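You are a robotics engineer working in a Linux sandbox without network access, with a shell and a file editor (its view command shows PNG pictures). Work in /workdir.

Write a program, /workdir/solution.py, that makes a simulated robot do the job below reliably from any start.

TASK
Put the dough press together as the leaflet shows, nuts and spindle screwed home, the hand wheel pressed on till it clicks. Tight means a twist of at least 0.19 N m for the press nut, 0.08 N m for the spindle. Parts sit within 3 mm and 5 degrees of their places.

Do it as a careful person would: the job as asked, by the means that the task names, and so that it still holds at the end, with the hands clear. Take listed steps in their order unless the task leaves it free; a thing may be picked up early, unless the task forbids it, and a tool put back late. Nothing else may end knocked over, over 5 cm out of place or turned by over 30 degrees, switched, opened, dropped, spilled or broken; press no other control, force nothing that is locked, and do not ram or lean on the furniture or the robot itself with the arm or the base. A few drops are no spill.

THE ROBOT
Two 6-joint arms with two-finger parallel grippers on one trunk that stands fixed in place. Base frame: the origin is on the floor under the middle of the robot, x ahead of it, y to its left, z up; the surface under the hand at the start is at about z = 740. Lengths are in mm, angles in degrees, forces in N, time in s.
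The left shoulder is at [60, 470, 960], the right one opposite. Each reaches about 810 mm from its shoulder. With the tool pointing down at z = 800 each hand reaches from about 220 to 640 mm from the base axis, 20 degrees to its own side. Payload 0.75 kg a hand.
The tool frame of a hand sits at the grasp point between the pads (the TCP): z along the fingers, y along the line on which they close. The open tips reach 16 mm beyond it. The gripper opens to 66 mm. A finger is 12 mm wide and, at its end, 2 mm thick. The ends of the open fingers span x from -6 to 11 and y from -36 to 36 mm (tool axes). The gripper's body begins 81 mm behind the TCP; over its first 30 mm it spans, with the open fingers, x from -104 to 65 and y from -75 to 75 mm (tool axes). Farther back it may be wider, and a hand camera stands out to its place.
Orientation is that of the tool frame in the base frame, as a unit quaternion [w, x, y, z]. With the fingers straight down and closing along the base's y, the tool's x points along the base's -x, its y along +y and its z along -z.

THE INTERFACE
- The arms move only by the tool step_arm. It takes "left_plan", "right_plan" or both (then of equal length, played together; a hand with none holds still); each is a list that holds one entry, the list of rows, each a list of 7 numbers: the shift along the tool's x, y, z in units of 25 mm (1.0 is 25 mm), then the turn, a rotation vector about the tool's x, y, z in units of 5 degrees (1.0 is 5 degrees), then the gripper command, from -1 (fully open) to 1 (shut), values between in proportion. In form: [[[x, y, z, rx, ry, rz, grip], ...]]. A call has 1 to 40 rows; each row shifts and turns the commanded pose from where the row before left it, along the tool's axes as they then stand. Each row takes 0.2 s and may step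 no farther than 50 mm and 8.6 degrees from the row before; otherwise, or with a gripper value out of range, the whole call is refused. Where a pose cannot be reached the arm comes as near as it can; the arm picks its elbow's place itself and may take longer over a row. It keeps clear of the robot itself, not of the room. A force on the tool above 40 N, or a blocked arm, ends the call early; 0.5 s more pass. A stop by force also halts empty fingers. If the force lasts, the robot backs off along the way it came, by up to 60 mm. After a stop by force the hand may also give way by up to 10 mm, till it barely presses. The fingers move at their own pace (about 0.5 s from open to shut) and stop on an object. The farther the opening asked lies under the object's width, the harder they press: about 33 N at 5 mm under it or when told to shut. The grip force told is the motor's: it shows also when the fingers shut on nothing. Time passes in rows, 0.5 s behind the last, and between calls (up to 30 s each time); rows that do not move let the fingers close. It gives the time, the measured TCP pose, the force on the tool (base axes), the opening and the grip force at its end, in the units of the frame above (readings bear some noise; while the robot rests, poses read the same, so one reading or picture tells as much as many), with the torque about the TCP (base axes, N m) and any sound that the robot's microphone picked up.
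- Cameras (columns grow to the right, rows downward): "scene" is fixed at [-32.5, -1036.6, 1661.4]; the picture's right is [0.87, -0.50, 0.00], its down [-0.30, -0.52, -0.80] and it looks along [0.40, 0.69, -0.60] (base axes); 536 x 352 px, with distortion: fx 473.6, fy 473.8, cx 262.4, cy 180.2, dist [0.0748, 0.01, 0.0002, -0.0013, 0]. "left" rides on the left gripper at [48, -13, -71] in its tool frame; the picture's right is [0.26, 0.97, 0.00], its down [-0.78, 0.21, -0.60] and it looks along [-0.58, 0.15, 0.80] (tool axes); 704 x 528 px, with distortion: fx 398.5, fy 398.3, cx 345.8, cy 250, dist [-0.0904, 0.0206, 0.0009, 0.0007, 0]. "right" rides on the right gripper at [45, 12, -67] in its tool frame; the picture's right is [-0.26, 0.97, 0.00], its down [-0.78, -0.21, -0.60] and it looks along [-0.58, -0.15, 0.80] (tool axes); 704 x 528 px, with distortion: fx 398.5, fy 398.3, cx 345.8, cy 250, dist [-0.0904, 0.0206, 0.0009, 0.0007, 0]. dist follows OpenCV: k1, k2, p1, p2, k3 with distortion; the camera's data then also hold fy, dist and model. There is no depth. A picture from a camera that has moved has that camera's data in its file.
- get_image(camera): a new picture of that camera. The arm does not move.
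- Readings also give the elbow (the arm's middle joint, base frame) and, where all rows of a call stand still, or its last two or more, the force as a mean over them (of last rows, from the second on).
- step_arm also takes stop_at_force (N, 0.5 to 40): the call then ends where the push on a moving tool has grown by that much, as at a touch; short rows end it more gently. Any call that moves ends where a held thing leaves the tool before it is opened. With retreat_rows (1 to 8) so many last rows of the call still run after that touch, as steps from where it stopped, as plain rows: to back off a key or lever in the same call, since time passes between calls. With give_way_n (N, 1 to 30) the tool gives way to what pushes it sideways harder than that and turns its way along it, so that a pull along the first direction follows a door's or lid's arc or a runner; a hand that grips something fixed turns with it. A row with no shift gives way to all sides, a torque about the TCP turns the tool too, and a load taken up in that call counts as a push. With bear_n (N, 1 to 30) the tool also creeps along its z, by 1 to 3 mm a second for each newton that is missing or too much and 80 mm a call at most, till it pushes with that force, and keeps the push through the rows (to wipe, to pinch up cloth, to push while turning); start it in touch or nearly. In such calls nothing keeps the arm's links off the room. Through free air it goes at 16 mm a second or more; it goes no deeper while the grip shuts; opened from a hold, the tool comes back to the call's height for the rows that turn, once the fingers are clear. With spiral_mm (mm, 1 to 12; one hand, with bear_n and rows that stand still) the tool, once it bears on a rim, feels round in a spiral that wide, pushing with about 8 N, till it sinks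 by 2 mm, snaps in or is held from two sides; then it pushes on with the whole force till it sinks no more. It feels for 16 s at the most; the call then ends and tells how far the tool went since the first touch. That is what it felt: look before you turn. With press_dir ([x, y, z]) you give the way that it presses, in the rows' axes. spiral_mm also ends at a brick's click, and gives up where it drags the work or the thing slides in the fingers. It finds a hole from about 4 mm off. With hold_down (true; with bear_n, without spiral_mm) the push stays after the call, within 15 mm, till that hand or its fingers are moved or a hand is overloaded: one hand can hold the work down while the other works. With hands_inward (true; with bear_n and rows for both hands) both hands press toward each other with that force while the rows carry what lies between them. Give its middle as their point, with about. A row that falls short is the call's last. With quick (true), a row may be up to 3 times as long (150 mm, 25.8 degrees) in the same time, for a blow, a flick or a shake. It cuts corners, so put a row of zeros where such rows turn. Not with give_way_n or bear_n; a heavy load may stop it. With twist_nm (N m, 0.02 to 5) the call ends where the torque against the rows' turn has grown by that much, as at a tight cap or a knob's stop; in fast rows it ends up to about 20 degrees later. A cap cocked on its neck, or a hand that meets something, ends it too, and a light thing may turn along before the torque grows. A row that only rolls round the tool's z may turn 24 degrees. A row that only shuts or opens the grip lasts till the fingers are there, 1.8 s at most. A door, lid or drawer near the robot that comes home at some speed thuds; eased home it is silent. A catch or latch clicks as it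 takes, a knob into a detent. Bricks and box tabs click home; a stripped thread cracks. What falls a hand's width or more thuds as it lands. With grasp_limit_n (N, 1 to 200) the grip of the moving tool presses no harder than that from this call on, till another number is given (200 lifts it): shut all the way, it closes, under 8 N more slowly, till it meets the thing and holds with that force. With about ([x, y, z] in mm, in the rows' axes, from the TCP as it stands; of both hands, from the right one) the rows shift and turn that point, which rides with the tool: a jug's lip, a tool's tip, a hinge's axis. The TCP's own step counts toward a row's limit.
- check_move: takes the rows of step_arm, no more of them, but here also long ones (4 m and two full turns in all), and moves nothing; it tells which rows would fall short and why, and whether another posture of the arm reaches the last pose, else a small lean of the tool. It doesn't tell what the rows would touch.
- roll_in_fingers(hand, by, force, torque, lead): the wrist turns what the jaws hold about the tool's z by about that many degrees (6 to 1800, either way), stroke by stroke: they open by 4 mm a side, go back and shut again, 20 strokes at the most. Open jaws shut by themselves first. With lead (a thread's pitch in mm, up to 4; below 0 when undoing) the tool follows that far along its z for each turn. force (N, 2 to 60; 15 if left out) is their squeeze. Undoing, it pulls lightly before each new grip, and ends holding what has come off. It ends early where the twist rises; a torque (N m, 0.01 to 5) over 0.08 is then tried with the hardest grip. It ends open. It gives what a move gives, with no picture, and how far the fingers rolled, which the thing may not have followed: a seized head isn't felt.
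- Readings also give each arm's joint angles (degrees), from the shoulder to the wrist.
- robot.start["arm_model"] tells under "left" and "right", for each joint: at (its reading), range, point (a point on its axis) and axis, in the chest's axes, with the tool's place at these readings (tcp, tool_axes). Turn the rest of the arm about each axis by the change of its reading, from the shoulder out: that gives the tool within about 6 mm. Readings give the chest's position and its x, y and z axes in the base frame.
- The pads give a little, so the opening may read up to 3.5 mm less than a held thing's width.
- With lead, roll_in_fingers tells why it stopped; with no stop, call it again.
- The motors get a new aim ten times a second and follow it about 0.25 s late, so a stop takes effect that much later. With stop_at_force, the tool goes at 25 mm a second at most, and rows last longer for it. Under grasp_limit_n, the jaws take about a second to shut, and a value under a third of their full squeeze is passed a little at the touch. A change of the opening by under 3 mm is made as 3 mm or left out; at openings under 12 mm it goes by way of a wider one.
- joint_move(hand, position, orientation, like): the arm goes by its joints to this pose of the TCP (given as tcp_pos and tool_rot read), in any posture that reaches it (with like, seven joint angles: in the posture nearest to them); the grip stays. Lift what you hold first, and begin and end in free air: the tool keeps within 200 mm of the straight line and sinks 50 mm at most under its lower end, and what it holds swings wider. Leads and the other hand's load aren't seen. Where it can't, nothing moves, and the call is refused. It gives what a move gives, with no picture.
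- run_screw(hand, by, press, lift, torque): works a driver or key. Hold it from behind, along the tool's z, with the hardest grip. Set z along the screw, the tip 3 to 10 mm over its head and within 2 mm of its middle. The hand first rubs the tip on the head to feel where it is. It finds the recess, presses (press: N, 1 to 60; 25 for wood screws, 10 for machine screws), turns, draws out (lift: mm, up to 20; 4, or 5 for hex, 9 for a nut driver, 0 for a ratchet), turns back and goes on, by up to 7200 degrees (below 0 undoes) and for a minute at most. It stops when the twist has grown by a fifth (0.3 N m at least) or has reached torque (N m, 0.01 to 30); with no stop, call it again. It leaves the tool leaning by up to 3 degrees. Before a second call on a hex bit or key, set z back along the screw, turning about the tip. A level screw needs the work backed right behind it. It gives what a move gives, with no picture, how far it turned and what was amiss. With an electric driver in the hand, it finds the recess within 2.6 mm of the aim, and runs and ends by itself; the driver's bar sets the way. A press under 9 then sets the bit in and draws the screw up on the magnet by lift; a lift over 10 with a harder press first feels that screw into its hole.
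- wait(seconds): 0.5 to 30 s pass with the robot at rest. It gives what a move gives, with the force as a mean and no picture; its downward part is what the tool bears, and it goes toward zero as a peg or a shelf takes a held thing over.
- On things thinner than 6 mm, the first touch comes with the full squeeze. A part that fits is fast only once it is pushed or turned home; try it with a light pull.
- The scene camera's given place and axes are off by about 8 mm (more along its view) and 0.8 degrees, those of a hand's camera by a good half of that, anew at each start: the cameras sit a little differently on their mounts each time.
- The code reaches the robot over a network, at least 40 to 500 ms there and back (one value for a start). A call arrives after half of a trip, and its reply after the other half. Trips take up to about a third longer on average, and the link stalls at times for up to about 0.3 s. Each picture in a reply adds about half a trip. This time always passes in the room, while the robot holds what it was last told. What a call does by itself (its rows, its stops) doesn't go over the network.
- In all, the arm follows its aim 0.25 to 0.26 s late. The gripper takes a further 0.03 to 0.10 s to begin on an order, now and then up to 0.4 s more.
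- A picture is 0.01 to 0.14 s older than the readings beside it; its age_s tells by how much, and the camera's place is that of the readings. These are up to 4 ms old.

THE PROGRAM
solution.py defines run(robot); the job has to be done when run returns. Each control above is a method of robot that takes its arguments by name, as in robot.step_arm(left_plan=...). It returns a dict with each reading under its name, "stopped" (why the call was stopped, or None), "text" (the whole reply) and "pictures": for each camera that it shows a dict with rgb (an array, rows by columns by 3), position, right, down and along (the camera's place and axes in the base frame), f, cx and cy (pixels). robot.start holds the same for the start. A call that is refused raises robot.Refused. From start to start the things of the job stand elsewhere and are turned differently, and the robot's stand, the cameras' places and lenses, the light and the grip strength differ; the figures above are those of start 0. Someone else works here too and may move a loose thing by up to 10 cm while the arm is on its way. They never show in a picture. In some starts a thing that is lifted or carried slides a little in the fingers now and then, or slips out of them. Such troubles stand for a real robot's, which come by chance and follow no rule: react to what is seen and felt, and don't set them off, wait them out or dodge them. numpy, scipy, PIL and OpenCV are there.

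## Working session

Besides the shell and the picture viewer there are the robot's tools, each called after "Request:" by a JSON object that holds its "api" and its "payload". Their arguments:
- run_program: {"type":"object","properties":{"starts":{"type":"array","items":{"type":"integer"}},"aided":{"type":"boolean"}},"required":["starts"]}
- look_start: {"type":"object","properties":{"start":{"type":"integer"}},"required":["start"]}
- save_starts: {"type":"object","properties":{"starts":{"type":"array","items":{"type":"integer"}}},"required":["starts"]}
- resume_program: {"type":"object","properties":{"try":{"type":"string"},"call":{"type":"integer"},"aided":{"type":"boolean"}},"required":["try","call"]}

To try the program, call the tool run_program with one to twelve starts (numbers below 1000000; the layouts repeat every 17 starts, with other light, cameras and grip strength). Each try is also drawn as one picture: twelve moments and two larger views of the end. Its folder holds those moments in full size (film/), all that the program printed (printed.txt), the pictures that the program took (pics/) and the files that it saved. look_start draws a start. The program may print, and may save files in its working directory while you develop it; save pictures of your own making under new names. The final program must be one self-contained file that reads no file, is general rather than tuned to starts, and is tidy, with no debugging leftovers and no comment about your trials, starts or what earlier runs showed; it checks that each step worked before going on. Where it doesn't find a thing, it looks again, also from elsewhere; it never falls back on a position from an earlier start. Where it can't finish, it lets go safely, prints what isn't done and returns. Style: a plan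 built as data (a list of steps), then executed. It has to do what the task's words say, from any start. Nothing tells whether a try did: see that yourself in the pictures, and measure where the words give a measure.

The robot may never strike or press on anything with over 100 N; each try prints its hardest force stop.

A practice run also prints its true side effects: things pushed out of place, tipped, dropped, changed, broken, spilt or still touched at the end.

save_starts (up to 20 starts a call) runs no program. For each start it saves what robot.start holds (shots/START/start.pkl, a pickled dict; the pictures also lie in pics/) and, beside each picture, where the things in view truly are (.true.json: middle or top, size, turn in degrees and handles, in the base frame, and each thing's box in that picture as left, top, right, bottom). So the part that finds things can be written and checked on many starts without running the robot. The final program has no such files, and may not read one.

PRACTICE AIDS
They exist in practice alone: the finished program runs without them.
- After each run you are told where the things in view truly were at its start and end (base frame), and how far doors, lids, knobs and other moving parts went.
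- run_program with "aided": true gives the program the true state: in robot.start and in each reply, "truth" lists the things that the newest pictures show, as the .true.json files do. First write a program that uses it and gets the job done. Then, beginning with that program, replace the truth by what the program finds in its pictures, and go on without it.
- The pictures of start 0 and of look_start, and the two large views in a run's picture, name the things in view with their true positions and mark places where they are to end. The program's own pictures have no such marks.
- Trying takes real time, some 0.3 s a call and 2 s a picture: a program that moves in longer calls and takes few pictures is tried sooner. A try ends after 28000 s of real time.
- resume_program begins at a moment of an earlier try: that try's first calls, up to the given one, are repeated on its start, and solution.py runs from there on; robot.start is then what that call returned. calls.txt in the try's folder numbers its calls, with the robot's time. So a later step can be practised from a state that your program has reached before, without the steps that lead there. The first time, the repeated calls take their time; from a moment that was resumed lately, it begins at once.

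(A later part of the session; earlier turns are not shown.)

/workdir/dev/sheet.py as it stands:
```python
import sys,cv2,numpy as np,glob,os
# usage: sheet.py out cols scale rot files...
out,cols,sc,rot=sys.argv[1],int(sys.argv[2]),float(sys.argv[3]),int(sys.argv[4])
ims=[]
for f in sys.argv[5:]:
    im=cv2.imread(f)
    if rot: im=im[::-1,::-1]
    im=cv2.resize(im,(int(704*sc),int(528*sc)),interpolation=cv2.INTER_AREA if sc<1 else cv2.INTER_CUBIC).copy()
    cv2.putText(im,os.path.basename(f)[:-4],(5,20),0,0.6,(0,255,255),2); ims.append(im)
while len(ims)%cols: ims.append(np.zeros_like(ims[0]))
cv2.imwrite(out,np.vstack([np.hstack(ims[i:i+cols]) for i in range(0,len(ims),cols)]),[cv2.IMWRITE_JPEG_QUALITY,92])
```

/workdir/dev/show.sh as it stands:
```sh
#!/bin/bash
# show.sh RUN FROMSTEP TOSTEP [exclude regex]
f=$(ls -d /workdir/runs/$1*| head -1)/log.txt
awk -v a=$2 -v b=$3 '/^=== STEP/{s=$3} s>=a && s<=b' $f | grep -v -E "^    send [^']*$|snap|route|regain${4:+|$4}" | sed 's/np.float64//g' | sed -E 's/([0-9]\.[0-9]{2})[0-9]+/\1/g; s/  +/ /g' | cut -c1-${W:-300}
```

Request:
{"api": "run_program", "payload": {"starts": [40,41,42,43,44,45,46,47,48,49], "aided": true}}

```text
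start 40: the program ran to its end; ended at 1228 s after 629 calls; force stops 0; side effects: none; picture: runs/019_start40/film.png
truly, at the start (base frame, mm): press stand middle [528.0, -21.0, 823.0], turned -107.0 degrees; ribbon die middle [413.0, 307.0, 752.0], turned 153.0 degrees; noodle die middle [458.0, 222.0, 752.0], turned -39.0 degrees; press barrel middle [553.0, 363.0, 773.0], turned 14.0 degrees; piston middle [574.0, 189.0, 776.0], turned 14.0 degrees; yoke middle [580.0, -290.0, 754.0], turned -90.0 degrees; press nut middle [323.0, -135.0, 747.0], turned 44.0 degrees; press nut middle [440.0, -187.0, 751.0], turned -96.0 degrees; spindle middle [471.0, -256.0, 754.0], turned -146.0 degrees; hand wheel middle [491.0, -348.0, 752.0], turned -3.0 degrees; yoke tray middle [510.0, -290.0, 752.0], turned -90.0 degrees; barrel tray middle [512.0, 268.0, 747.0], turned -93.0 degrees; press leaflet middle [780.0, -10.0, 873.0], turned -90.0 degrees
truly, at the end (base frame, mm): press stand middle [362.0, 5.0, 823.0], turned 146.0 degrees; ribbon die middle [385.0, 40.0, 762.0], turned 147.0 degrees; noodle die middle [346.0, -21.0, 803.0], turned -11.0 degrees; press barrel middle [347.0, -21.0, 835.0], turned -34.0 degrees; piston middle [347.0, -21.0, 843.0], turned -13.0 degrees; yoke middle [345.0, -20.0, 892.0], turned -34.0 degrees; press nut middle [303.0, 8.0, 901.0], turned 51.0 degrees; press nut middle [387.0, -47.0, 901.0], turned -171.0 degrees; spindle middle [345.0, -20.0, 903.0], turned -173.0 degrees; hand wheel middle [345.0, -20.0, 926.0], turned 21.0 degrees; teal t-shirt middle [466.0, 545.0, 775.0], its own corners (two of the hem, then the upper outer ends) [[532.0, 541.0, 741.0], [474.0, 540.0, 741.0], [432.0, 639.0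, 741.0], [521.0, 467.0, 746.0]], the middle of its top edge [379.0, 546.0, 748.0], 19% lying open; blue tea towel middle [490.0, -627.0, 761.0], its own corners [[480.0, -572.0, 741.0], [561.0, -721.0, 741.0], [509.0, -717.0, 757.0], [394.0, -517.0, 741.0]], 23% lying open; yoke tray middle [510.0, -290.0, 752.0], turned -90.0 degrees; barrel tray middle [512.0, 268.0, 747.0], turned -93.0 degrees; orange dish cloth middle [235.0, -721.0, 752.0], its own corners [[193.0, -702.0, 741.0], [155.0, -744.0, 740.0], [328.0, -819.0, 741.0], [309.0, -644.0, 741.0]], 46% lying open
The press is put together.

start 41: the program ran to its end; ended at 1143 s after 630 calls; force stops 0; side effects: none; picture: runs/019_start41/film.png
truly, at the start (base frame, mm): press stand middle [406.0, 27.0, 823.0], turned -73.0 degrees; ribbon die middle [461.0, 357.0, 752.0], turned 140.0 degrees; noodle die middle [402.0, 201.0, 752.0], turned 95.0 degrees; press barrel middle [582.0, 354.0, 773.0], turned -121.0 degrees; piston middle [532.0, 220.0, 776.0], turned 108.0 degrees; yoke middle [572.0, -345.0, 754.0], turned -125.0 degrees; press nut middle [323.0, -125.0, 747.0], turned -73.0 degrees; press nut middle [334.0, -187.0, 747.0], turned 32.0 degrees; spindle middle [394.0, -385.0, 754.0], turned 1.0 degrees; hand wheel middle [481.0, -194.0, 752.0], turned -171.0 degrees; yoke tray middle [510.0, -290.0, 752.0], turned -90.0 degrees; barrel tray middle [510.0, 270.0, 747.0], turned -90.0 degrees
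truly, at the end (base frame, mm): press stand middle [293.0, 28.0, 823.0], turned 177.0 degrees; ribbon die middle [296.0, 70.0, 762.0], turned -3.0 degrees; noodle die middle [291.0, -2.0, 803.0], turned -43.0 degrees; press barrel middle [291.0, -2.0, 835.0], turned -139.0 degrees; piston middle [291.0, -1.0, 843.0], turned 74.0 degrees; yoke middle [292.0, -2.0, 892.0], turned 178.0 degrees; press nut middle [241.0, 1.0, 901.0], turned 151.0 degrees; press nut middle [341.0, -4.0, 901.0], turned 25.0 degrees; hand wheel middle [292.0, -2.0, 926.0], turned 160.0 degrees; teal t-shirt middle [466.0, 545.0, 775.0], its own corners (two of the hem, then the upper outer ends) [[532.0, 541.0, 741.0], [474.0, 540.0, 741.0], [432.0, 639.0, 741.0], [521.0, 467.0, 746.0]], the middle of its top edge [379.0, 546.0, 748.0], 19% lying open; yoke tray middle [510.0, -290.0, 752.0], turned -90.0 degrees; blue tea towel middle [490.0, -627.0, 761.0], its own corners [[480.0, -572.0, 741.0], [561.0, -721.0, 741.0], [509.0, -717.0, 757.0], [394.0, -517.0, 741.0]], 23% lying open; barrel tray middle [509.0, 270.0, 747.0], turned -90.0 degrees; orange dish cloth middle [235.0, -721.0, 752.0], its own corners [[193.0, -702.0, 741.0], [155.0, -744.0, 740.0], [328.0, -819.0, 741.0], [309.0, -644.0, 741.0]], 46% lying open
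The press is put together.

start 42: the program ran to its end; ended at 1317 s after 680 calls; force stops 0; side effects: none; picture: runs/019_start42/film.png
truly, at the start (base frame, mm): press stand middle [596.0, 138.0, 823.0], turned 93.0 degrees; ribbon die middle [476.0, 405.0, 752.0], turned 1.0 degrees; noodle die middle [532.0, 312.0, 752.0], turned 163.0 degrees; press barrel middle [575.0, 454.0, 773.0], turned 80.0 degrees; piston middle [662.0, 348.0, 776.0], turned 76.0 degrees; yoke middle [685.0, -168.0, 754.0], turned 103.0 degrees; press nut middle [438.0, -38.0, 747.0], turned 140.0 degrees; press nut middle [347.0, -101.0, 747.0], turned -148.0 degrees; spindle middle [545.0, -121.0, 754.0], turned 72.0 degrees; hand wheel middle [584.0, -262.0, 752.0], turned -61.0 degrees; barrel tray middle [559.0, 384.0, 747.0], turned -90.0 degrees; yoke tray middle [575.0, -202.0, 752.0], turned -89.0 degrees; teal t-shirt middle [516.0, 645.0, 775.0], its own corners (two of the hem, then the upper outer ends) [[582.0, 641.0, 741.0], [524.0, 640.0, 741.0], [482.0, 739.0, 741.0], [571.0, 567.0, 746.0]], the middle of its top edge [429.0, 646.0, 748.0], 19% lying open
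truly, at the end (base frame, mm): press stand middle [315.0, -30.0, 823.0], turned 92.0 degrees; ribbon die middle [358.0, -29.0, 762.0], turned -87.0 degrees; noodle die middle [286.0, -32.0, 803.0], turned 118.0 degrees; press barrel middle [286.0, -33.0, 835.0], turned 5.0 degrees; piston middle [285.0, -33.0, 843.0], turned 15.0 degrees; yoke middle [286.0, -32.0, 892.0], turned 92.0 degrees; press nut middle [283.0, 18.0, 901.0], turned 141.0 degrees; press nut middle [287.0, -82.0, 901.0], turned -153.0 degrees; hand wheel middle [286.0, -32.0, 926.0], turned -31.0 degrees; orange dish cloth middle [285.0, -621.0, 752.0], its own corners [[243.0, -602.0, 741.0], [205.0, -644.0, 740.0], [378.0, -719.0, 741.0], [359.0, -544.0, 741.0]], 46% lying open; blue tea towel middle [540.0, -527.0, 761.0], its own corners [[530.0, -472.0, 741.0], [611.0, -621.0, 741.0], [559.0, -617.0, 757.0], [444.0, -417.0, 741.0]], 23% lying open; barrel tray middle [549.0, 423.0, 747.0], turned -94.0 degrees; teal t-shirt middle [516.0, 645.0, 775.0], its own corners (two of the hem, then the upper outer ends) [[582.0, 641.0, 741.0], [524.0, 640.0, 741.0], [481.0, 739.0, 741.0], [571.0, 567.0, 746.0]], the middle of its top edge [429.0, 646.0, 748.0], 19% lying open
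The press is put together.

start 43: the program ran to its end; ended at 2491 s after 1021 calls; force stops 0; side effects: none; picture: runs/019_start43/film.png
truly, at the start (base frame, mm): press stand middle [533.0, 4.0, 823.0], turned -85.0 degrees; ribbon die middle [478.0, 379.0, 752.0], turned -170.0 degrees; noodle die middle [441.0, 252.0, 752.0], turned 141.0 degrees; press barrel middle [567.0, 298.0, 773.0], turned 101.0 degrees; piston middle [549.0, 369.0, 776.0], turned 6.0 degrees; yoke middle [634.0, -344.0, 754.0], turned 32.0 degrees; press nut middle [445.0, -187.0, 751.0], turned -8.0 degrees; press nut middle [438.0, -272.0, 751.0], turned 165.0 degrees; spindle middle [640.0, -243.0, 754.0], turned 55.0 degrees; hand wheel middle [493.0, -386.0, 752.0], turned -168.0 degrees; yoke tray middle [560.0, -290.0, 752.0], turned -90.0 degrees; barrel tray middle [548.0, 280.0, 747.0], turned -95.0 degrees
truly, at the end (base frame, mm): press stand middle [370.0, -17.0, 823.0], turned 133.0 degrees; ribbon die middle [400.0, 12.0, 762.0], turned 132.0 degrees; noodle die middle [348.0, -38.0, 803.0], turned 138.0 degrees; press barrel middle [348.0, -38.0, 835.0], turned 38.0 degrees; piston middle [348.0, -38.0, 843.0], turned -55.0 degrees; yoke middle [349.0, -38.0, 892.0], turned 133.0 degrees; press nut middle [314.0, -1.0, 901.0], turned 140.0 degrees; press nut middle [382.0, -73.0, 901.0], turned 145.0 degrees; spindle middle [641.0, -244.0, 754.0], turned 1.0 degrees; hand wheel middle [492.0, -386.0, 752.0], turned -168.0 degrees; teal t-shirt middle [516.0, 545.0, 775.0], its own corners (two of the hem, then the upper outer ends) [[582.0, 541.0, 741.0], [524.0, 540.0, 741.0], [482.0, 639.0, 741.0], [571.0, 467.0, 746.0]],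 the middle of its top edge [429.0, 546.0, 748.0], 19% lying open; yoke tray middle [559.0, -290.0, 752.0], turned -90.0 degrees; blue tea towel middle [540.0, -627.0, 761.0], its own corners [[530.0, -572.0, 741.0], [611.0, -721.0, 741.0], [559.0, -717.0, 757.0], [444.0, -517.0, 741.0]], 23% lying open; barrel tray middle [548.0, 280.0, 747.0], turned -95.0 degrees; orange dish cloth middle [285.0, -721.0, 752.0], its own corners [[243.0, -702.0, 741.0], [205.0, -744.0, 740.0], [378.0, -819.0, 741.0], [359.0, -644.0, 741.0]], 46% lying open
Trying to lay the ribbon die in its ring: the ribbon die slipped out of the fingers
Trying to screw the first nut home: the first nut is not at its place
Trying to screw the second nut home: the second nut slipped out of the fingers
Trying to screw the second nut home: the second nut does not come tight
Trying to screw the second nut home: the second nut does not come tight
Trying to screw the second nut home: the second nut does not come tight
Not done: screw the second nut home; screw the spindle home; press the hand wheel on

start 44: the program ran to its end; ended at 1456 s after 704 calls; force stops 0; side effects: none; picture: runs/019_start44/film.png
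truly, at the start (base frame, mm): press stand middle [487.0, -21.0, 823.0], turned -92.0 degrees; ribbon die middle [438.0, 270.0, 752.0], turned -96.0 degrees; noodle die middle [421.0, 194.0, 752.0], turned 50.0 degrees; press barrel middle [573.0, 214.0, 773.0], turned 98.0 degrees; piston middle [536.0, 116.0, 776.0], turned 76.0 degrees; yoke middle [586.0, -349.0, 754.0], turned -89.0 degrees; press nut middle [338.0, -177.0, 747.0], turned 24.0 degrees; press nut middle [269.0, -202.0, 747.0], turned -9.0 degrees; spindle middle [643.0, -405.0, 754.0], turned -80.0 degrees; hand wheel middle [476.0, -448.0, 752.0], turned -122.0 degrees; barrel tray middle [502.0, 213.0, 747.0], turned -96.0 degrees; yoke tray middle [516.0, -351.0, 752.0], turned -89.0 degrees
truly, at the end (base frame, mm): press stand middle [310.0, -19.0, 823.0], turned -153.0 degrees; ribbon die middle [292.0, 19.0, 762.0], turned -153.0 degrees; noodle die middle [324.0, -46.0, 803.0], turned -45.0 degrees; press barrel middle [323.0, -46.0, 835.0], turned 124.0 degrees; piston middle [324.0, -47.0, 843.0], turned 41.0 degrees; yoke middle [323.0, -46.0, 892.0], turned -153.0 degrees; press nut middle [278.0, -68.0, 901.0], turned 21.0 degrees; press nut middle [368.0, -23.0, 901.0], turned -13.0 degrees; spindle middle [644.0, -404.0, 754.0], turned -52.0 degrees; hand wheel middle [476.0, -448.0, 752.0], turned -122.0 degrees; teal t-shirt middle [466.0, 495.0, 775.0], its own corners (two of the hem, then the upper outer ends) [[532.0, 491.0, 741.0], [474.0, 490.0, 741.0], [432.0, 589.0, 741.0], [521.0, 417.0, 746.0]], the middle of its top edge [379.0, 496.0, 748.0], 19% lying open; yoke tray middle [516.0, -351.0, 752.0], turned -89.0 degrees; blue tea towel middle [490.0, -677.0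, 761.0], its own corners [[480.0, -622.0, 741.0], [561.0, -771.0, 741.0], [509.0, -767.0, 757.0], [394.0, -567.0, 741.0]], 23% lying open; barrel tray middle [502.0, 213.0, 747.0], turned -96.0 degrees; orange dish cloth middle [235.0, -771.0, 752.0], its own corners [[193.0, -752.0, 741.0], [155.0, -794.0, 740.0], [328.0, -869.0, 741.0], [309.0, -694.0, 741.0]], 46% lying open
Trying to lay the noodle die in the cradle: the noodle die slipped out of the fingers
Trying to lay the ribbon die in its ring: the ribbon die is not at its place
Trying to screw the spindle home: the spindle cannot be taken up
Trying to screw the spindle home: the spindle cannot be taken up
Trying to screw the spindle home: no hand can get at the spindle
Trying to screw the spindle home: no hand can get at the spindle
Not done: screw the spindle home; press the hand wheel on

start 45: the program ran to its end; ended at 1089 s after 587 calls; force stops 0; side effects: none; picture: runs/019_start45/film.png
truly, at the start (base frame, mm): press stand middle [500.0, 56.0, 823.0], turned -75.0 degrees; ribbon die middle [436.0, 357.0, 752.0], turned 49.0 degrees; noodle die middle [427.0, 252.0, 752.0], turned 146.0 degrees; press barrel middle [536.0, 393.0, 773.0], turned -79.0 degrees; piston middle [584.0, 326.0, 776.0], turned -40.0 degrees; yoke middle [567.0, -257.0, 754.0], turned -89.0 degrees; press nut middle [394.0, -93.0, 747.0], turned 125.0 degrees; press nut middle [374.0, -233.0, 751.0], turned 125.0 degrees; spindle middle [497.0, -265.0, 754.0], turned 180.0 degrees; hand wheel middle [437.0, -312.0, 752.0], turned 42.0 degrees; barrel tray middle [496.0, 334.0, 747.0], turned -79.0 degrees; yoke tray middle [497.0, -257.0, 752.0], turned -89.0 degrees
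truly, at the end (base frame, mm): press stand middle [329.0, 36.0, 823.0], turned 146.0 degrees; ribbon die middle [353.0, 70.0, 762.0], turned -34.0 degrees; noodle die middle [313.0, 10.0, 803.0], turned 172.0 degrees; press barrel middle [313.0, 10.0, 835.0], turned -128.0 degrees; piston middle [314.0, 9.0, 843.0], turned -104.0 degrees; yoke middle [313.0, 12.0, 892.0], turned -34.0 degrees; press nut middle [271.0, 39.0, 901.0], turned 116.0 degrees; press nut middle [354.0, -17.0, 901.0], turned -140.0 degrees; spindle middle [313.0, 12.0, 903.0], turned -4.0 degrees; hand wheel middle [313.0, 12.0, 926.0], turned 69.0 degrees; teal t-shirt middle [466.0, 595.0, 775.0], its own corners (two of the hem, then the upper outer ends) [[532.0, 591.0, 741.0], [474.0, 590.0, 741.0], [432.0, 689.0, 741.0], [521.0, 517.0, 746.0]], the middle of its top edge [379.0, 596.0, 748.0], 19% lying open; barrel tray middle [496.0, 334.0, 747.0], turned -79.0 degrees; blue tea towel middle [490.0, -577.0, 761.0], its own corners [[480.0, -522.0, 741.0], [561.0, -671.0, 741.0], [509.0, -667.0, 757.0], [394.0, -467.0, 741.0]], 23% lying open; orange dish cloth middle [235.0, -671.0, 752.0], its own corners [[193.0, -652.0, 741.0], [155.0, -694.0, 740.0], [328.0, -769.0, 741.0], [309.0, -594.0, 741.0]], 46% lying open; yoke tray middle [489.0, -199.0, 752.0], turned -103.0 degrees
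The press is put together.

start 46: the program ran to its end; ended at 1542 s after 863 calls; force stops 2, the hardest at 40 N; side effects: none; picture: runs/019_start46/film.png
truly, at the start (base frame, mm): press stand middle [609.0, 112.0, 823.0], turned -96.0 degrees; ribbon die middle [448.0, 393.0, 752.0], turned 172.0 degrees; noodle die middle [585.0, 300.0, 752.0], turned 177.0 degrees; press barrel middle [553.0, 448.0, 773.0], turned 167.0 degrees; piston middle [673.0, 285.0, 776.0], turned -169.0 degrees; yoke middle [632.0, -254.0, 754.0], turned -81.0 degrees; press nut middle [441.0, -41.0, 747.0], turned 54.0 degrees; press nut middle [325.0, -39.0, 747.0], turned -30.0 degrees; spindle middle [425.0, -281.0, 754.0], turned -76.0 degrees; hand wheel middle [551.0, -195.0, 752.0], turned -101.0 degrees; yoke tray middle [544.0, -214.0, 752.0], turned -87.0 degrees
truly, at the end (base frame, mm): press stand middle [337.0, 5.0, 823.0], turned 168.0 degrees; ribbon die middle [345.0, 45.0, 762.0], turned 171.0 degrees; noodle die middle [331.0, -25.0, 803.0], turned -135.0 degrees; press barrel middle [331.0, -24.0, 835.0], turned 126.0 degrees; piston middle [331.0, -24.0, 843.0], turned 134.0 degrees; yoke middle [331.0, -24.0, 892.0], turned -12.0 degrees; press nut middle [282.0, -14.0, 901.0], turned 59.0 degrees; press nut middle [380.0, -35.0, 901.0], turned -58.0 degrees; spindle middle [331.0, -24.0, 903.0], turned -102.0 degrees; hand wheel middle [331.0, -24.0, 926.0], turned -120.0 degrees; orange dish cloth middle [285.0, -621.0, 752.0], its own corners [[243.0, -602.0, 741.0], [206.0, -644.0, 740.0], [379.0, -719.0, 741.0], [359.0, -544.0, 741.0]], 46% lying open; blue tea towel middle [540.0, -526.0, 761.0], its own corners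 [[530.0, -472.0, 741.0], [611.0, -621.0, 741.0], [559.0, -616.0, 757.0], [444.0, -417.0, 741.0]], 23% lying open; barrel tray middle [560.0, 376.0, 747.0], turned -87.0 degrees; teal t-shirt middle [516.0, 645.0, 775.0], its own corners (two of the hem, then the upper outer ends) [[582.0, 641.0, 741.0], [524.0, 640.0, 741.0], [481.0, 740.0, 741.0], [571.0, 567.0, 746.0]], the middle of its top edge [429.0, 646.0, 748.0], 19% lying open; yoke tray middle [543.0, -215.0, 752.0], turned -87.0 degrees
Trying to slide the stand within reach: the stand is not within reach
Trying to set the barrel on the die: the barrel slipped out of the fingers
The press is put together.

start 47: the program ran to its end; ended at 556 s after 321 calls; force stops 0; side effects: none; picture: runs/019_start47/film.png
truly, at the start (base frame, mm): press stand middle [411.0, -28.0, 823.0], turned -68.0 degrees; ribbon die middle [450.0, 304.0, 752.0], turned 111.0 degrees; noodle die middle [488.0, 188.0, 752.0], turned -1.0 degrees; press barrel middle [596.0, 271.0, 773.0], turned -29.0 degrees; piston middle [396.0, 203.0, 776.0], turned 40.0 degrees; yoke middle [605.0, -167.0, 755.0], turned -92.0 degrees; press nut middle [412.0, -229.0, 751.0], turned -53.0 degrees; press nut middle [271.0, -241.0, 747.0], turned -91.0 degrees; spindle middle [524.0, -380.0, 754.0], turned 145.0 degrees; hand wheel middle [505.0, -303.0, 752.0], turned 113.0 degrees; yoke tray middle [516.0, -280.0, 752.0], turned -92.0 degrees; barrel tray middle [509.0, 231.0, 747.0], turned -89.0 degrees
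truly, at the end (base frame, mm): press stand middle [299.0, -20.0, 823.0], turned -149.0 degrees; ribbon die middle [497.0, 236.0, 752.0], turned 113.0 degrees; noodle die middle [315.0, -47.0, 803.0], turned -89.0 degrees; press barrel middle [596.0, 271.0, 773.0], turned -29.0 degrees; piston middle [396.0, 203.0, 776.0], turned 41.0 degrees; yoke middle [598.0, -171.0, 755.0], turned -90.0 degrees; press nut middle [407.0, -241.0, 751.0], turned -50.0 degrees; press nut middle [271.0, -241.0, 747.0], turned -91.0 degrees; spindle middle [528.0, -385.0, 754.0], turned 90.0 degrees; hand wheel middle [504.0, -311.0, 752.0], turned 115.0 degrees; teal t-shirt middle [466.0, 545.0, 775.0], its own corners (two of the hem, then the upper outer ends) [[532.0, 541.0, 741.0], [474.0, 540.0, 741.0], [432.0, 639.0, 741.0], [521.0, 467.0, 746.0]], the middle of its top edge [379.0, 546.0, 748.0], 19% lying open; blue tea towel middle [490.0, -627.0, 761.0], its own corners [[480.0, -572.0, 741.0], [561.0, -721.0, 741.0], [509.0, -717.0, 757.0], [394.0, -517.0, 741.0]], 23% lying open; yoke tray middle [514.0, -288.0, 752.0], turned -90.0 degrees; barrel tray middle [509.0, 231.0, 747.0], turned -89.0 degrees; orange dish cloth middle [235.0, -721.0, 752.0], its own corners [[193.0, -702.0, 741.0], [155.0, -744.0, 740.0], [328.0, -819.0, 741.0], [309.0, -644.0, 741.0]], 46% lying open
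Trying to lay the ribbon die in its ring: the ribbon die cannot be taken up
Trying to lay the ribbon die in its ring: the ribbon die cannot be taken up
Trying to lay the ribbon die in its ring: the ribbon die cannot be taken up
Trying to lay the ribbon die in its ring: the ribbon die cannot be taken up
Not done: lay the ribbon die in its ring; set the barrel on the die; put the piston in the barrel; put the yoke on the studs; screw the first nut home; screw the second nut home; screw the spindle home; press the hand wheel on

start 48: the program ran to its end; ended at 571 s after 302 calls; force stops 0; side effects: pr yoke is still touched; picture: runs/019_start48/film.png
truly, at the start (base frame, mm): press stand middle [438.0, 4.0, 823.0], turned 109.0 degrees; ribbon die middle [531.0, 311.0, 752.0], turned 63.0 degrees; noodle die middle [406.0, 183.0, 752.0], turned -43.0 degrees; press barrel middle [495.0, 174.0, 773.0], turned 153.0 degrees; piston middle [389.0, 279.0, 776.0], turned -76.0 degrees; yoke middle [587.0, -276.0, 754.0], turned 95.0 degrees; press nut middle [310.0, -201.0, 747.0], turned -153.0 degrees; press nut middle [434.0, -134.0, 747.0], turned 112.0 degrees; spindle middle [416.0, -371.0, 754.0], turned 93.0 degrees; hand wheel middle [499.0, -370.0, 752.0], turned 7.0 degrees; yoke tray middle [510.0, -290.0, 752.0], turned -90.0 degrees; barrel tray middle [499.0, 272.0, 747.0], turned -77.0 degrees
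truly, at the end (base frame, mm): press stand middle [342.0, 27.0, 823.0], turned 128.0 degrees; ribbon die middle [375.0, 52.0, 762.0], turned -52.0 degrees; noodle die middle [318.0, 9.0, 803.0], turned -61.0 degrees; press barrel middle [318.0, 8.0, 835.0], turned 116.0 degrees; piston middle [318.0, 9.0, 843.0], turned -113.0 degrees; yoke middle [319.0, 9.0, 892.0], turned 128.0 degrees; press nut middle [310.0, -201.0, 747.0], turned -153.0 degrees; press nut middle [287.0, 48.0, 907.0], turned -108.0 degrees; spindle middle [426.0, -369.0, 754.0], turned 19.0 degrees; hand wheel middle [499.0, -370.0, 752.0], turned 7.0 degrees; teal t-shirt middle [466.0, 545.0, 775.0], its own corners (two of the hem, then the upper outer ends) [[532.0, 541.0, 741.0], [474.0, 540.0, 741.0], [432.0, 639.0, 741.0], [521.0, 467.0, 746.0]], the middle of its top edge [379.0, 546.0, 748.0], 19% lying open; barrel tray middle [499.0, 272.0, 747.0], turned -77.0 degrees; yoke tray middle [510.0, -290.0, 752.0], turned -90.0 degrees
Trying to screw the first nut home: no free way for the right hand
Trying to screw the first nut home: no free way for the right hand
Trying to screw the first nut home: no free way for the right hand
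Trying to screw the first nut home: no free way for the right hand
Trying to clear the hands: no free way for the right hand
Trying to clear the hands: no free way for the right hand
Trying to clear the hands: no free way for the right hand
Trying to clear the hands: no free way for the right hand
Not done: screw the first nut home; screw the second nut home; screw the spindle home; press the hand wheel on

start 49: the program ran to its end; ended at 684 s after 311 calls; force stops 0; side effects: none; picture: runs/019_start49/film.png
truly, at the start (base frame, mm): press stand middle [472.0, 122.0, 823.0], turned 32.0 degrees; ribbon die middle [488.0, 411.0, 752.0], turned 138.0 degrees; noodle die middle [539.0, 325.0, 752.0], turned -22.0 degrees; press barrel middle [585.0, 490.0, 773.0], turned -108.0 degrees; piston middle [453.0, 316.0, 776.0], turned 137.0 degrees; yoke middle [633.0, -210.0, 754.0], turned -91.0 degrees; press nut middle [440.0, -111.0, 751.0], turned -47.0 degrees; press nut middle [459.0, -30.0, 747.0], turned 110.0 degrees; spindle middle [646.0, -102.0, 754.0], turned -171.0 degrees; hand wheel middle [566.0, -282.0, 752.0], turned 174.0 degrees; barrel tray middle [552.0, 396.0, 747.0], turned -85.0 degrees; yoke tray middle [563.0, -209.0, 752.0], turned -91.0 degrees
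truly, at the end (base frame, mm): press stand middle [307.0, -24.0, 823.0], turned 81.0 degrees; ribbon die middle [348.0, -31.0, 762.0], turned 83.0 degrees; noodle die middle [278.0, -20.0, 803.0], turned -80.0 degrees; press barrel middle [282.0, -32.0, 837.0], turned 179.0 degrees; piston middle [281.0, -28.0, 843.0], turned 76.0 degrees; yoke middle [633.0, -210.0, 754.0], turned -91.0 degrees; press nut middle [440.0, -111.0, 751.0], turned -47.0 degrees; press nut middle [459.0, -30.0, 747.0], turned 110.0 degrees; spindle middle [646.0, -102.0, 754.0], turned -171.0 degrees; hand wheel middle [566.0, -282.0, 752.0], turned 174.0 degrees; orange dish cloth middle [285.0, -621.0, 752.0], its own corners [[243.0, -602.0, 741.0], [206.0, -644.0, 740.0], [379.0, -719.0, 741.0], [359.0, -544.0, 741.0]], 46% lying open; blue tea towel middle [540.0, -526.0, 761.0], its own corners [[530.0, -472.0, 741.0], [611.0, -621.0, 741.0], [559.0, -616.0, 757.0], [444.0, -417.0, 741.0]], 23% lying open; barrel tray middle [552.0, 396.0, 747.0], turned -85.0 degrees; teal t-shirt middle [516.0, 645.0, 775.0], its own corners (two of the hem, then the upper outer ends) [[582.0, 641.0, 741.0], [524.0, 640.0, 741.0], [481.0, 740.0, 741.0], [571.0, 567.0, 746.0]], the middle of its top edge [429.0, 646.0, 748.0], 19% lying open; yoke tray middle [563.0, -209.0, 752.0], turned -91.0 degrees
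Trying to put the piston in the barrel: the piston is not at its place
Trying to put the piston in the barrel: no hand can get at the piston
Trying to put the piston in the barrel: no hand can get at the piston
Trying to put the piston in the barrel: no hand can get at the piston
Not done: put the piston in the barrel; put the yoke on the studs; screw the first nut home; screw the second nut home; screw the spindle home; press the hand wheel on
```

```bash
cd /workdir; sort -k4 -n /tmp/mem.log | tail -1; W=230 dev/show.sh 019_start47 5 5 'creep|stand left|truth' | head -40
```

```text
07:30:03 Mem: 3984 2166 1546 13 502 1817 2.24 1.36 0.62 3/169 6585
=== STEP 5 lay the ribbon die in its ring t 231.1 cpu 34.16 calls 132
 fetch ribbon die 18.02 ('left', 52, (0.0), array([ 21., 33., 103., -0., 44., 44.]))
 loose ribbon die (0.05, (0.0), (0.05), 186.61) [-12.42 -2.9 -0.5 -0. 0.01 76.48]
 find ribbon die [([498.0, 242.0, 742.0], 0.79, 0.9, 1.68, 169.02)]
 fetch ribbon die 18.12 ('left', 52, (0.0), array([27., 44., 82., 0., 55., 51.]))
 loose ribbon die (0.80, (0.88), (1.69), 186.98) [-0.38 0.33 2.19 0.05 0.03 -0.55]
 loose ribbon die (0.81, (0.28), (1.10), 189.83) [0.17 0.24 0.21 0.07 0.02 0.14]
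 find ribbon die [([498.0, 242.0, 743.0], 0.81, 0.92, 1.73, 185.5), ([650.0, 279.0, 742.0], 0.55, 0.0, 0.55, 38.64)]
 fetch ribbon die 18.11 ('left', 52, (0.0), array([27., 44., 81., -0., 55., 51.]))
 loose ribbon die (0.79, (0.91), (1.71), 186.90) [-0.71 -0.02 1.47 0.02 0.04 -0.79]
 loose ribbon die (0.82, (0.27), (1.09), 189.78) [0.05 0.02 0.14 0.1 0.04 0.08]
 find ribbon die [([498.0, 242.0, 743.0], 0.82, 0.93, 1.74, 186.87), ([650.0, 279.0, 742.0], 0.47, 0.0, 0.47, 41.84)]
 fetch ribbon die 18.11 ('left', 52, (0.0), array([27., 44., 81., -0., 55., 51.]))
 loose ribbon die (0.79, (0.92), (1.72), 186.89) [-0.53 -0.15 1.68 0.01 0.03 -0.94]
 loose ribbon die (0.80, (0.29), (1.09), 189.79) [0.07 0.05 0.13 0.1 0.03 0.17]
 find ribbon die [([498.0, 242.0, 743.0], 0.83, 0.92, 1.74, 186.42), ([650.0, 279.0, 742.0], 0.57, 0.28, 0.85, 37.74)]
 fetch ribbon die 18.11 ('left', 52, (0.0), array([27., 44., 81., -0., 55., 51.]))
 loose ribbon die (0.81, (0.91), (1.72), 186.95) [-0.48 -0.16 1.72 0.06 0.02 -1.03]
 loose ribbon die (0.81, (0.27), (1.09), 189.81) [ 0.08 0.19 0.09 0.06 -0.03 0.21]
 find ribbon die [([498.0, 242.0, 743.0], 0.83, 0.92, 1.75, 186.72), ([650.0, 279.0, 742.0], 0.51, 0.05, 0.56, 38.61)]
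 fetch ribbon die 18.12 ('left', 52, (0.0), array([27., 44., 81., -0., 55., 51.]))
 loose ribbon die (0.80, (0.92), (1.72), 186.91) [-0.23 0.01 1.44 0.03 0.02 -0.74]
 loose ribbon die (0.80, (0.30), (1.10), 187.65) [-0.04 0.01 0.16 0.04 0.01 0.2 ]
 find ribbon die [([498.0, 242.0, 743.0], 0.83, 0.93, 1.75, 186.75), ([648.0, 275.0, 741.0], 0.55, 0.03, 0.59, 49.07)]
 fetch ribbon die 18.11 ('left', 52, (0.0), array([27., 44., 81., -0., 55., 51.]))
 loose ribbon die (0.78, (0.89), (1.68), 186.95) [-0.19 -0.13 1.46 0.02 0.01 -0.64]
 loose ribbon die (0.79, (0.26), (1.06), 187.74) [-0.12 -0.01 -0.34 0.08 0.02 -0.02]
 find ribbon die [([498.0, 242.0, 743.0], 0.79, 0.93, 1.72, 186.48), ([650.0, 280.0, 742.0], 0.55, 0.04, 0.59, 37.03)]
 fetch ribbon die 18.11 ('left', 52, (0.0), array([27., 44., 81., -0., 55., 51.]))
 loose ribbon die (0.79, (0.91), (1.71), 185.80) [-0.11 -0.24 1.13 0.03 0.04 -0.76]
 loose ribbon die (0.79, (0.24), (1.04), 188.78) [-0.29 -0.12 0.26 0.1 -0.01 0.11]
TROUBLE the ribbon die cannot be taken up
 find ribbon die [([498.0, 242.0, 743.0], 0.83, 0.92, 1.74, 186.76), ([648.0, 276.0, 741.0], 0.54, 0.04, 0.58, 47.62)]
 fetch ribbon die 18.11 ('left', 52, (0.0), array([27., 44., 81., -0., 55., 51.]))
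 loose ribbon die (0.79, (0.90), (1.69), 184.92) [-0.32 0.07 1.71 0.07 0.04 -0.9 ]
 loose ribbon die (0.83, (0.23), (1.06), 189.75) [-0.2 0.2 -0.11 0.07 0.01 0.16]
 find ribbon die [([497.0, 241.0, 744.0], 0.81, 0.92, 1.73, 186.62), ([649.0, 279.0, 742.0], 0.55, 0.12, 0.67, 40.75)]
 fetch ribbon die 18.11 ('left', 52, (0.0), array([27., 44., 82., -0., 55., 51.]))
 loose ribbon die (0.81, (0.89), (1.71), 187.01) [-0.55 1. 1.05 0.02 0.01 -0.67]
 loose ribbon die (0.81, (0.28), (1.09), 189.80) [-0.25 0.06 0.2 0.08 0. 0.09]
```

```bash
cd /workdir; W=260 dev/show.sh 019_start48 9 9 'creep|stand right' | head -24; awk '/^=== STEP/{s=$3} s==9' runs/019_start48/log.txt | grep route | tail -9 | head -3
```

```text
=== STEP 9 screw the first nut home t 455.4 cpu 42.19 calls 250
 fetch first nut 18.58 ('right', 25.4, (0.0), array([ 42., 47., 74., 0., 58., -18.]))
 loose first nut (0.80, (0.94), (1.75), 66.51) [ 1.01 -0.51 -0.62 -0.05 0.04 0. ]
 loose first nut (0.65, (0.93), (1.59), 73.93) [-0.06 0.3 -0.15 -0.07 0.06 -0. ]
 closed first nut 24.6 32.8 [-0.09 0.76 0.52 -0.01 0.24 -0.24]
 held first nut 0.6 63.89 [ 0.15 0.02 0.29 -1.24 0.8 0. ]
 best turn 9.34 225
 held first nut 0.64 63.82 [-0.14 -0.11 0.02 -0.58 0.44 -0. ]
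 truth [('ribbon die', [-1.5, -41.7, 22.0]), ('noodle die', [0.5, 30.5, 63.0]), ('press barrel', [0.4, 29.1, 95.0]), ('piston', [0.4, 29.1, 103.0]), ('yoke', [0.5, 30.5, 152.0]), ('press nut', [54.6, 31.4, 205.0])] believed held [ 54.21 33.45 205.39] stand [34
 held first nut 0.7 64.81 [-0.04 -0.03 -0.02 -0.18 0.14 -0. ]
 truth [('ribbon die', [-1.5, -41.7, 22.0]), ('noodle die', [0.5, 30.5, 63.0]), ('press barrel', [0.4, 29.1, 95.0]), ('piston', [0.4, 29.1, 103.0]), ('yoke', [0.5, 30.5, 152.0]), ('press nut', [49.4, 29.7, 187.0])] believed held [ 48.91 31.53 187.47] stand [34
 sunk 12.2 [ 0.74 0.91 11.52 0.98 -0.49 -0.42] [4.0, 8.1, 7.6]
 send 3 512.3 lag [-0.02 -0.95 4.99 -0.11 -4.78 1.12] ['the right tool went since the first touch: [-0.1, 1.3, -3.9]']
 felt 12.2 [ 0.39 1.39 2.94 2.63 -1.52 -1.66] [5.3, 3.5, 8.1] ['the right tool went since the first touch: [-0.1, 1.3, -3.9]']
 held first nut 0.53 69.08 [ 0.33 -0.39 0.73 0.73 -0.51 -0.01]
 truth [('ribbon die', [-0.8, -41.1, 22.0]), ('noodle die', [-0.2, 29.8, 63.0]), ('press barrel', [0.4, 29.1, 95.0]), ('piston', [0.4, 29.1, 103.0]), ('yoke', [0.5, 30.5, 152.0]), ('press nut', [50.2, 30.4, 167.0])] believed held [ 50.37 28.43 164.28] stand [3
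 entered True [ 1.55 2.08 3. 3.32 -2.03 -2.22]
 stroke 3.41 True twist 0.01 rolled 160.0 lag [-0.13 -0.24 0.72 0.13 0.87 -0.49] 24.1 
 watch first nut (0.06, (0.0), (0.06), 64.70) [-1.01 -0.62 -3.48 0.04 -0.01 0. ] z 153.73 tcp [ 60.68 35.5 167.61]
 truth [('ribbon die', [-1.4, -40.8, 22.0]), ('noodle die', [0.6, 30.0, 63.0]), ('press barrel', [-0.2, 30.6, 95.0]), ('piston', [0.6, 30.0, 103.0]), ('yoke', [1.4, 29.4, 152.0]), ('press nut', [50.4, 30.4, 167.0])] believed held None stand [342.0, 27.0, 823.0
 watch first nut (0.83, (0.95), (1.78), 60.05) [-0.08 -0.03 0.77 0.26 -0.16 -0. ] z 157.98 tcp [ -0.79 114.74 279.66]
 truth [('ribbon die', [-1.4, -40.8, 22.0]), ('noodle die', [0.6, 30.0, 63.0]), ('press barrel', [-0.2, 30.6, 95.0]), ('piston', [0.6, 30.0, 103.0]), ('yoke', [1.4, 29.4, 152.0]), ('press nut', [50.4, 30.4, 167.0])] believed held None stand [342.0, 27.0, 823.0
 watch first nut (0.67, (0.93), (1.58), 55.14) [-0.04 1.07 1.63 0.07 -0.6 -0. ] z 159.62 tcp [ 33.52 70.38 142.83]
 truth [('ribbon die', [-1.4, -40.8, 22.0]), ('noodle die', [0.6, 30.0, 63.0]), ('press barrel', [-0.2, 30.6, 95.0]), ('piston', [0.6, 30.0, 103.0]), ('yoke', [0.6, 30.0, 152.0]), ('press nut', [50.4, 30.4, 167.0])] believed held None stand [342.0, 27.0, 823.0
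  route right [298.16  62.63 954.75] cost 32.9 room 2.03 3 5
  route right [298.56  61.69 954.93] cost 33.61 room 1.8 3 5
  route right [297.72  60.66 958.25] cost 35.61 room 1.8 3 15
```

```bash
cd /workdir; W=250 dev/show.sh 019_start49 6 7 'creep' | head -48
```

```text
=== STEP 6 set the barrel on the die t 446.6 cpu 44.27 calls 216
 fetch barrel 18.73 ('left', 51, (0.0), array([-3., 47., 70., -0., 63., -3.]))
 loose barrel (0.92, 1, 1.92, 141.12) [-0.6 -5.05 1.26 -0.21 -0. 0.14]
 loose barrel (0.91, 1, 1.91, 164.12) [-0.21 -0.12 -0.13 -0.04 0.02 -0. ]
 closed barrel 49.9 32.9 [ 0.44 -0.38 -0.46 0.06 0.55 -0.02]
 held barrel 0.79 144.82 [-0.16 -0.02 0.09 -0.04 0.15 -0. ]
 best turn 9.35 210
 held barrel 0.79 144.73 [ 0.03 0.06 0.01 0.02 -0.06 0. ]
 stand left 0 0.56 198.0 [-0.6 -0.17 -0.26 -0.07 -0.02 -0.12]
 base noodle die (0.82, (0.83), (1.66), 90.05) [ 0.88 -0.06 0.26 0.04 0.1 0. ]
 truth [('ribbon die', [-0.5, -41.6, 22.0]), ('noodle die', [-0.6, 29.3, 63.0]), ('press barrel', [-1.7, 30.1, 128.0])] believed held [ -0.45 31.92 128.59] stand [307.0, -24.0, 823.0] 81.0
 held barrel 0.79 144.78 [-0. 0.02 -0.01 0.02 0.02 -0. ]
 stand left 0 0.6 186.0 [-0.31 -0.14 -0.04 0.03 0.05 0.02]
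 base noodle die (0.81, (0.84), (1.66), 96.59) [ 0.85 -0.04 0.23 0.03 0.1 -0. ]
 truth [('ribbon die', [-0.5, -41.6, 22.0]), ('noodle die', [-0.6, 29.3, 63.0]), ('press barrel', [-1.6, 29.1, 111.0])] believed held [ -0.7 30.63 111.77] stand [307.0, -24.0, 823.0] 81.0
 sunk 5 [ 1.32 0.72 2.31 0.24 0.22 -0.17] [-0.6, 4.2, 6.2]
 held barrel 0.8 144.17 [-2.18 -0.2 -0.02 -0.27 3.44 -0.01]
 stand left 0 0.65 161.0 [-0.07 -0.19 -0.05 -0.04 0.04 -0.02]
 base noodle die (0.81, (0.84), (1.65), 76.97) [ 0.81 0.02 0.5 0.01 0.08 -0. ]
 truth [('ribbon die', [-0.5, -41.6, 22.0]), ('noodle die', [-0.6, 29.3, 63.0]), ('press barrel', [-2.4, 28.0, 96.0])] believed held [-1.89 29.43 96.95] stand [307.0, -24.0, 823.0] 81.0
 entered True [ 0.38 -0.04 2.21 -0.05 3.53 -0.2 ]
 sunk 5 [-0.35 -0.23 1.99 0.04 3.57 -0.17] [-0.2, 0.0, 13.3]
 stand left 0 0.65 169.0 [-0.25 -0.09 -0.27 0.04 -0.08 -0. ]
 watch barrel (0.84, 1, 1.84, 133.07) [ 0.58 -0.1 1.16 -0.22 0.24 0. ] z 66.96 tcp [ -6.98 26.48 148.48]
 truth [('ribbon die', [-0.5, -41.6, 22.0]), ('noodle die', [-0.6, 29.3, 63.0]), ('press barrel', [-0.6, 29.3, 95.0])] believed held None stand [307.0, -24.0, 823.0] 81.0
=== STEP 7 put the piston in the barrel t 499.0 cpu 47.06 calls 244
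 fetch piston 18.7 ('left', 16, (0.0), array([ 21., 28., 102., -0., 50., 6.]))
 loose piston (0.86, (0.86), (1.72), 62.09) [52.75 28.06 4.61 0.03 -0.06 -0.01]
 fetch piston 18.76 ('left', 16, (0.0), array([15., 33., 90., -0., 56., 0.]))
 loose piston (0.75, (0.94), (1.70), 99.26) [ 0.44 0.18 0.07 -0.15 0.04 -0.12]
 loose piston (0.80, (0.95), (1.71), 109.31) [-0.04 -0.12 -0.93 -0.06 -0.27 0.01]
 closed piston 14.5 33.0 [ 0.69 0.73 -0.21 0.23 0.52 0.04]
 held piston 0.83 88.09 [-0.3 -0.15 -0.16 -0.12 -0.11 -0.01]
 best turn 9.34 225
 held piston 0.68 88.11 [ 0.05 -0. -0.24 0.05 0.04 -0. ]
 stand left 0 0.71 123.72 [ 0.18 0.45 -0.42 0.11 -0.05 0.04]
 base barrel (0.74, 1, 1.74, 62.29) [ 0.53 -0.1 0.08 0.04 0.26 -0. ]
 truth [('ribbon die', [-0.5, -41.6, 22.0]), ('noodle die', [-0.6, 29.3, 63.0]), ('press barrel', [-0.6, 29.3, 95.0]), ('piston', [-1.6, 29.1, 182.0])] believed held [ -0.38 30.56 184.59] stand [307.0, -24.0, 823.0] 81.0
 held piston 0.7 88.12 [ 0.03 0.04 -0.11 0.08 0.03 -0. ]
 stand left 0 0.68 115.06 [ 0.07 0.18 -0.37 0.09 -0.03 0.04]
 base barrel (0.75, 1, 1.75, 64.62) [ 0.56 -0.05 0.13 0.04 0.24 -0. ]
 truth [('ribbon die', [-0.5, -41.6, 22.0]), ('noodle die', [-0.6, 29.3, 63.0]), ('press barrel', [-0.6, 29.3, 95.0]), ('piston', [-1.6, 29.1, 169.0])] believed held [ -0.6 30.33 171.1 ] stand [307.0, -24.0, 823.0] 81.0
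 sunk 54.5 [ 4.14 -0.91 55.67 -0.17 -0.98 -0.2 ] [6.4, -14.7, 8.5]
 send 3 550.7 lag [-0.09 2.61 5.48 -0.04 -7.53 -0.26] ['the left tool went since the first touch: [-0.7, -0.7, -45.3]', 'stopped in row 3 (left hand): it sank and bears again, or is held from two sides; the commanded pose is now the measured one']
 felt 54.5 [ 4.81 -1.83 10.31 -0.38 -1.52 -0.35] [-6.3, 15.0, -3.4] ['the left tool went since the first touch: [-0.7, -0.7, -45.3]', 'stopped in row 3 (left hand): it sank and bears again, or is held from two sides; the commanded pose is now the mea
 held piston 0.33 100.74 [-6.32 0.95 0.45 0.55 4.85 -0.03]
 held piston 0.46 97.2 [-6.61 0.41 4.86 0.15 3.47 -0.13]
 stand left 0 0.5 89.0 [ 0.56 0.26 -0.06 0.03 -0.07 0.59]
```

```bash
cd /workdir; awk '/^=== STEP/{s=$3} s==9' runs/019_start48/log.txt | awk '/entered/{f=1} f' | grep -v truth | sed 's/np.float64//g' | sed -E 's/([0-9]\.[0-9]{2})[0-9]+/\1/g; s/  +/ /g' | cut -c1-200 | head -36
```

```text
 entered True [ 1.55 2.08 3. 3.32 -2.03 -2.22]
 send 3 514.4 lag [-0. -0.02 0.04 -0. -0.02 -0. ] 
 send 4 515.9 lag [-0. -0.1 -0.21 0.01 0.31 -0.03] 
 send 7 518.8 lag [-0.13 -0.24 0.72 0.13 0.87 -0.49] 
 stroke 3.41 True twist 0.01 rolled 160.0 lag [-0.13 -0.24 0.72 0.13 0.87 -0.49] 24.1 
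 send 3 520.3 lag [ 0.55 -0.13 0.73 0.24 -0.12 -0.19] 
 send 14 523.8 lag [1.11 0.41 0.58 0.3 0.5 0.36] 
 stand right 0 0.1 170.82 [-0.24 2.52 -0.02 0.04 0.06 0.2 ]
 stand right 4 0.12 158.59 [-0.41 8.39 -0.05 0.01 0.06 -0.34]
 stand right 12 0.36 112.0 [ 21.29 -19.54 0.78 0.03 0.06 -4.35]
 watch first nut (0.06, (0.0), (0.06), 64.70) [-1.01 -0.62 -3.48 0.04 -0.01 0. ] z 153.73 tcp [ 60.68 35.5 167.61]
 snap s048_watch
 route right [ 258.37 -33.53 1015.89] cost 0.8 room 25.82 5 1
 send 7 526.8 lag [ 0.85 1.82 1.12 0.53 -0.36 -0.26] 
 regain [0.11 1.22 0.38 0.07 0.05 0.15] 
 send 26 533.7 lag [-0.12 1.6 0.26 0.06 0.02 -0.32] 
 stand right 0 0.11 395.51 [-2.89 -0.93 0.17 -0.06 0.1 -0.41]
 stand right 4 0.26 398.21 [ 21.88 -13.31 -0.16 -0.05 -0.21 -2.11]
 stand right 12 0.61 425.09 [ 17.16 -18.53 -0.06 0.1 0.15 -12.43]
 watch first nut (0.83, (0.95), (1.78), 60.05) [-0.08 -0.03 0.77 0.26 -0.16 -0. ] z 157.98 tcp [ -0.79 114.74 279.66]
 snap s049_watch
 route right [296.03 58.9 953.33] cost 0.8 room 18.69 1 5
 send 12 537.8 lag [ 0.05 -0.53 1.35 -0.04 -0.52 0.36] 
 stand right 0 0.64 271.09 [ 0.8 -2.67 1.21 0.17 -0.09 0.25]
 watch first nut (0.67, (0.93), (1.58), 55.14) [-0.04 1.07 1.63 0.07 -0.6 -0. ] z 159.62 tcp [ 33.52 70.38 142.83]
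 snap s050_watch
 route right [297.3 60.47 956.19] cost 29.6 room 3.8 3 5
 send 9 541.2 lag [ 0.18 -0.74 1.18 -0.02 0.36 1.09] 
 stand right 0 0.68 232.16 [ 0.46 -0.81 0.99 0.19 -0.08 0.22]
 watch first nut (0.67, (0.92), (1.56), 49.63) [ 0.11 1.09 -0.06 -0.09 -1.18 -0. ] z 159.56 tcp [ 27.28 72.52 143.95]
 snap s051_watch
 route right [297.72 60.99 956.03] cost 8.79 room 23.08 9 5
 send 15 545.6 lag [ 0.27 -1.38 2.36 0.06 -0.37 1.56] 
 stand right 0 0.68 241.38 [ 0.55 0.36 0.52 0.23 -0.17 0.17]
 watch first nut (0.61, (0.88), (1.48), 36.0) [ 0.26 0.54 -0.57 0.27 -0.12 -0. ] z 158.99 tcp [ 31.24 73.48 140.26]
 snap s052_watch
```

```bash
cd /workdir; awk '/^=== STEP/{s=$3} s==9' runs/019_start48/log.txt | grep -E "truth|sunk|felt|stroke" | sed -E 's/.*(press nut[^)]*).*stand (.*)/\1 \2/' | cut -c1-120 | head -9; awk '/^=== STEP/{s=$3} s==9' runs/019_start48/log.txt | awk '/sunk/{f=1} f' | grep -v truth | cut -c1-220| head -7; cd runs/019_start48; python ../../dev/sheet.py /workdir/dev/v.jpg 2 0.9 0 s046* s047* s048* s049* && echo ok
```

```text
press nut', [54.6, 31.4, 205.0] [344.0, 3.0, 823.0] 140.0
press nut', [49.4, 29.7, 187.0] [344.0, 3.0, 823.0] 140.0
  sunk 12.2 [ 0.74  0.91 11.52  0.98 -0.49 -0.42] [4.0, 8.1, 7.6]
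  felt 12.2 [ 0.39  1.39  2.94  2.63 -1.52 -1.66] [5.3, 3.5, 8.1] ['the right tool went since the first touch: [-0.1, 1.
press nut', [50.2, 30.4, 167.0] [343.0, 3.0, 823.0] 140.0
  stroke 3.41 True twist 0.01 rolled 160.0 lag [-0.13 -0.24  0.72  0.13  0.87 -0.49] 24.1 
press nut', [50.4, 30.4, 167.0] [342.0, 27.0, 823.0] 128.0
press nut', [50.4, 30.4, 167.0] [342.0, 27.0, 823.0] 128.0
press nut', [50.4, 30.4, 167.0] [342.0, 27.0, 823.0] 128.0
  sunk 12.2 [ 0.74  0.91 11.52  0.98 -0.49 -0.42] [4.0, 8.1, 7.6]
    send 3 512.3 lag [-0.02 -0.95  4.99 -0.11 -4.78  1.12] ['the right tool went since the first touch: [-0.1, 1.3, -3.9]']
  felt 12.2 [ 0.39  1.39  2.94  2.63 -1.52 -1.66] [5.3, 3.5, 8.1] ['the right tool went since the first touch: [-0.1, 1.3, -3.9]']
  held first nut 0.53 69.08 [ 0.33 -0.39  0.73  0.73 -0.51 -0.01]
  stand right 0 0.72 261.19 [ 0.45  1.3   0.72 -0.07 -0.06  0.56]
  snap s047_aim
  entered True [ 1.55  2.08  3.    3.32 -2.03 -2.22]
ok
```

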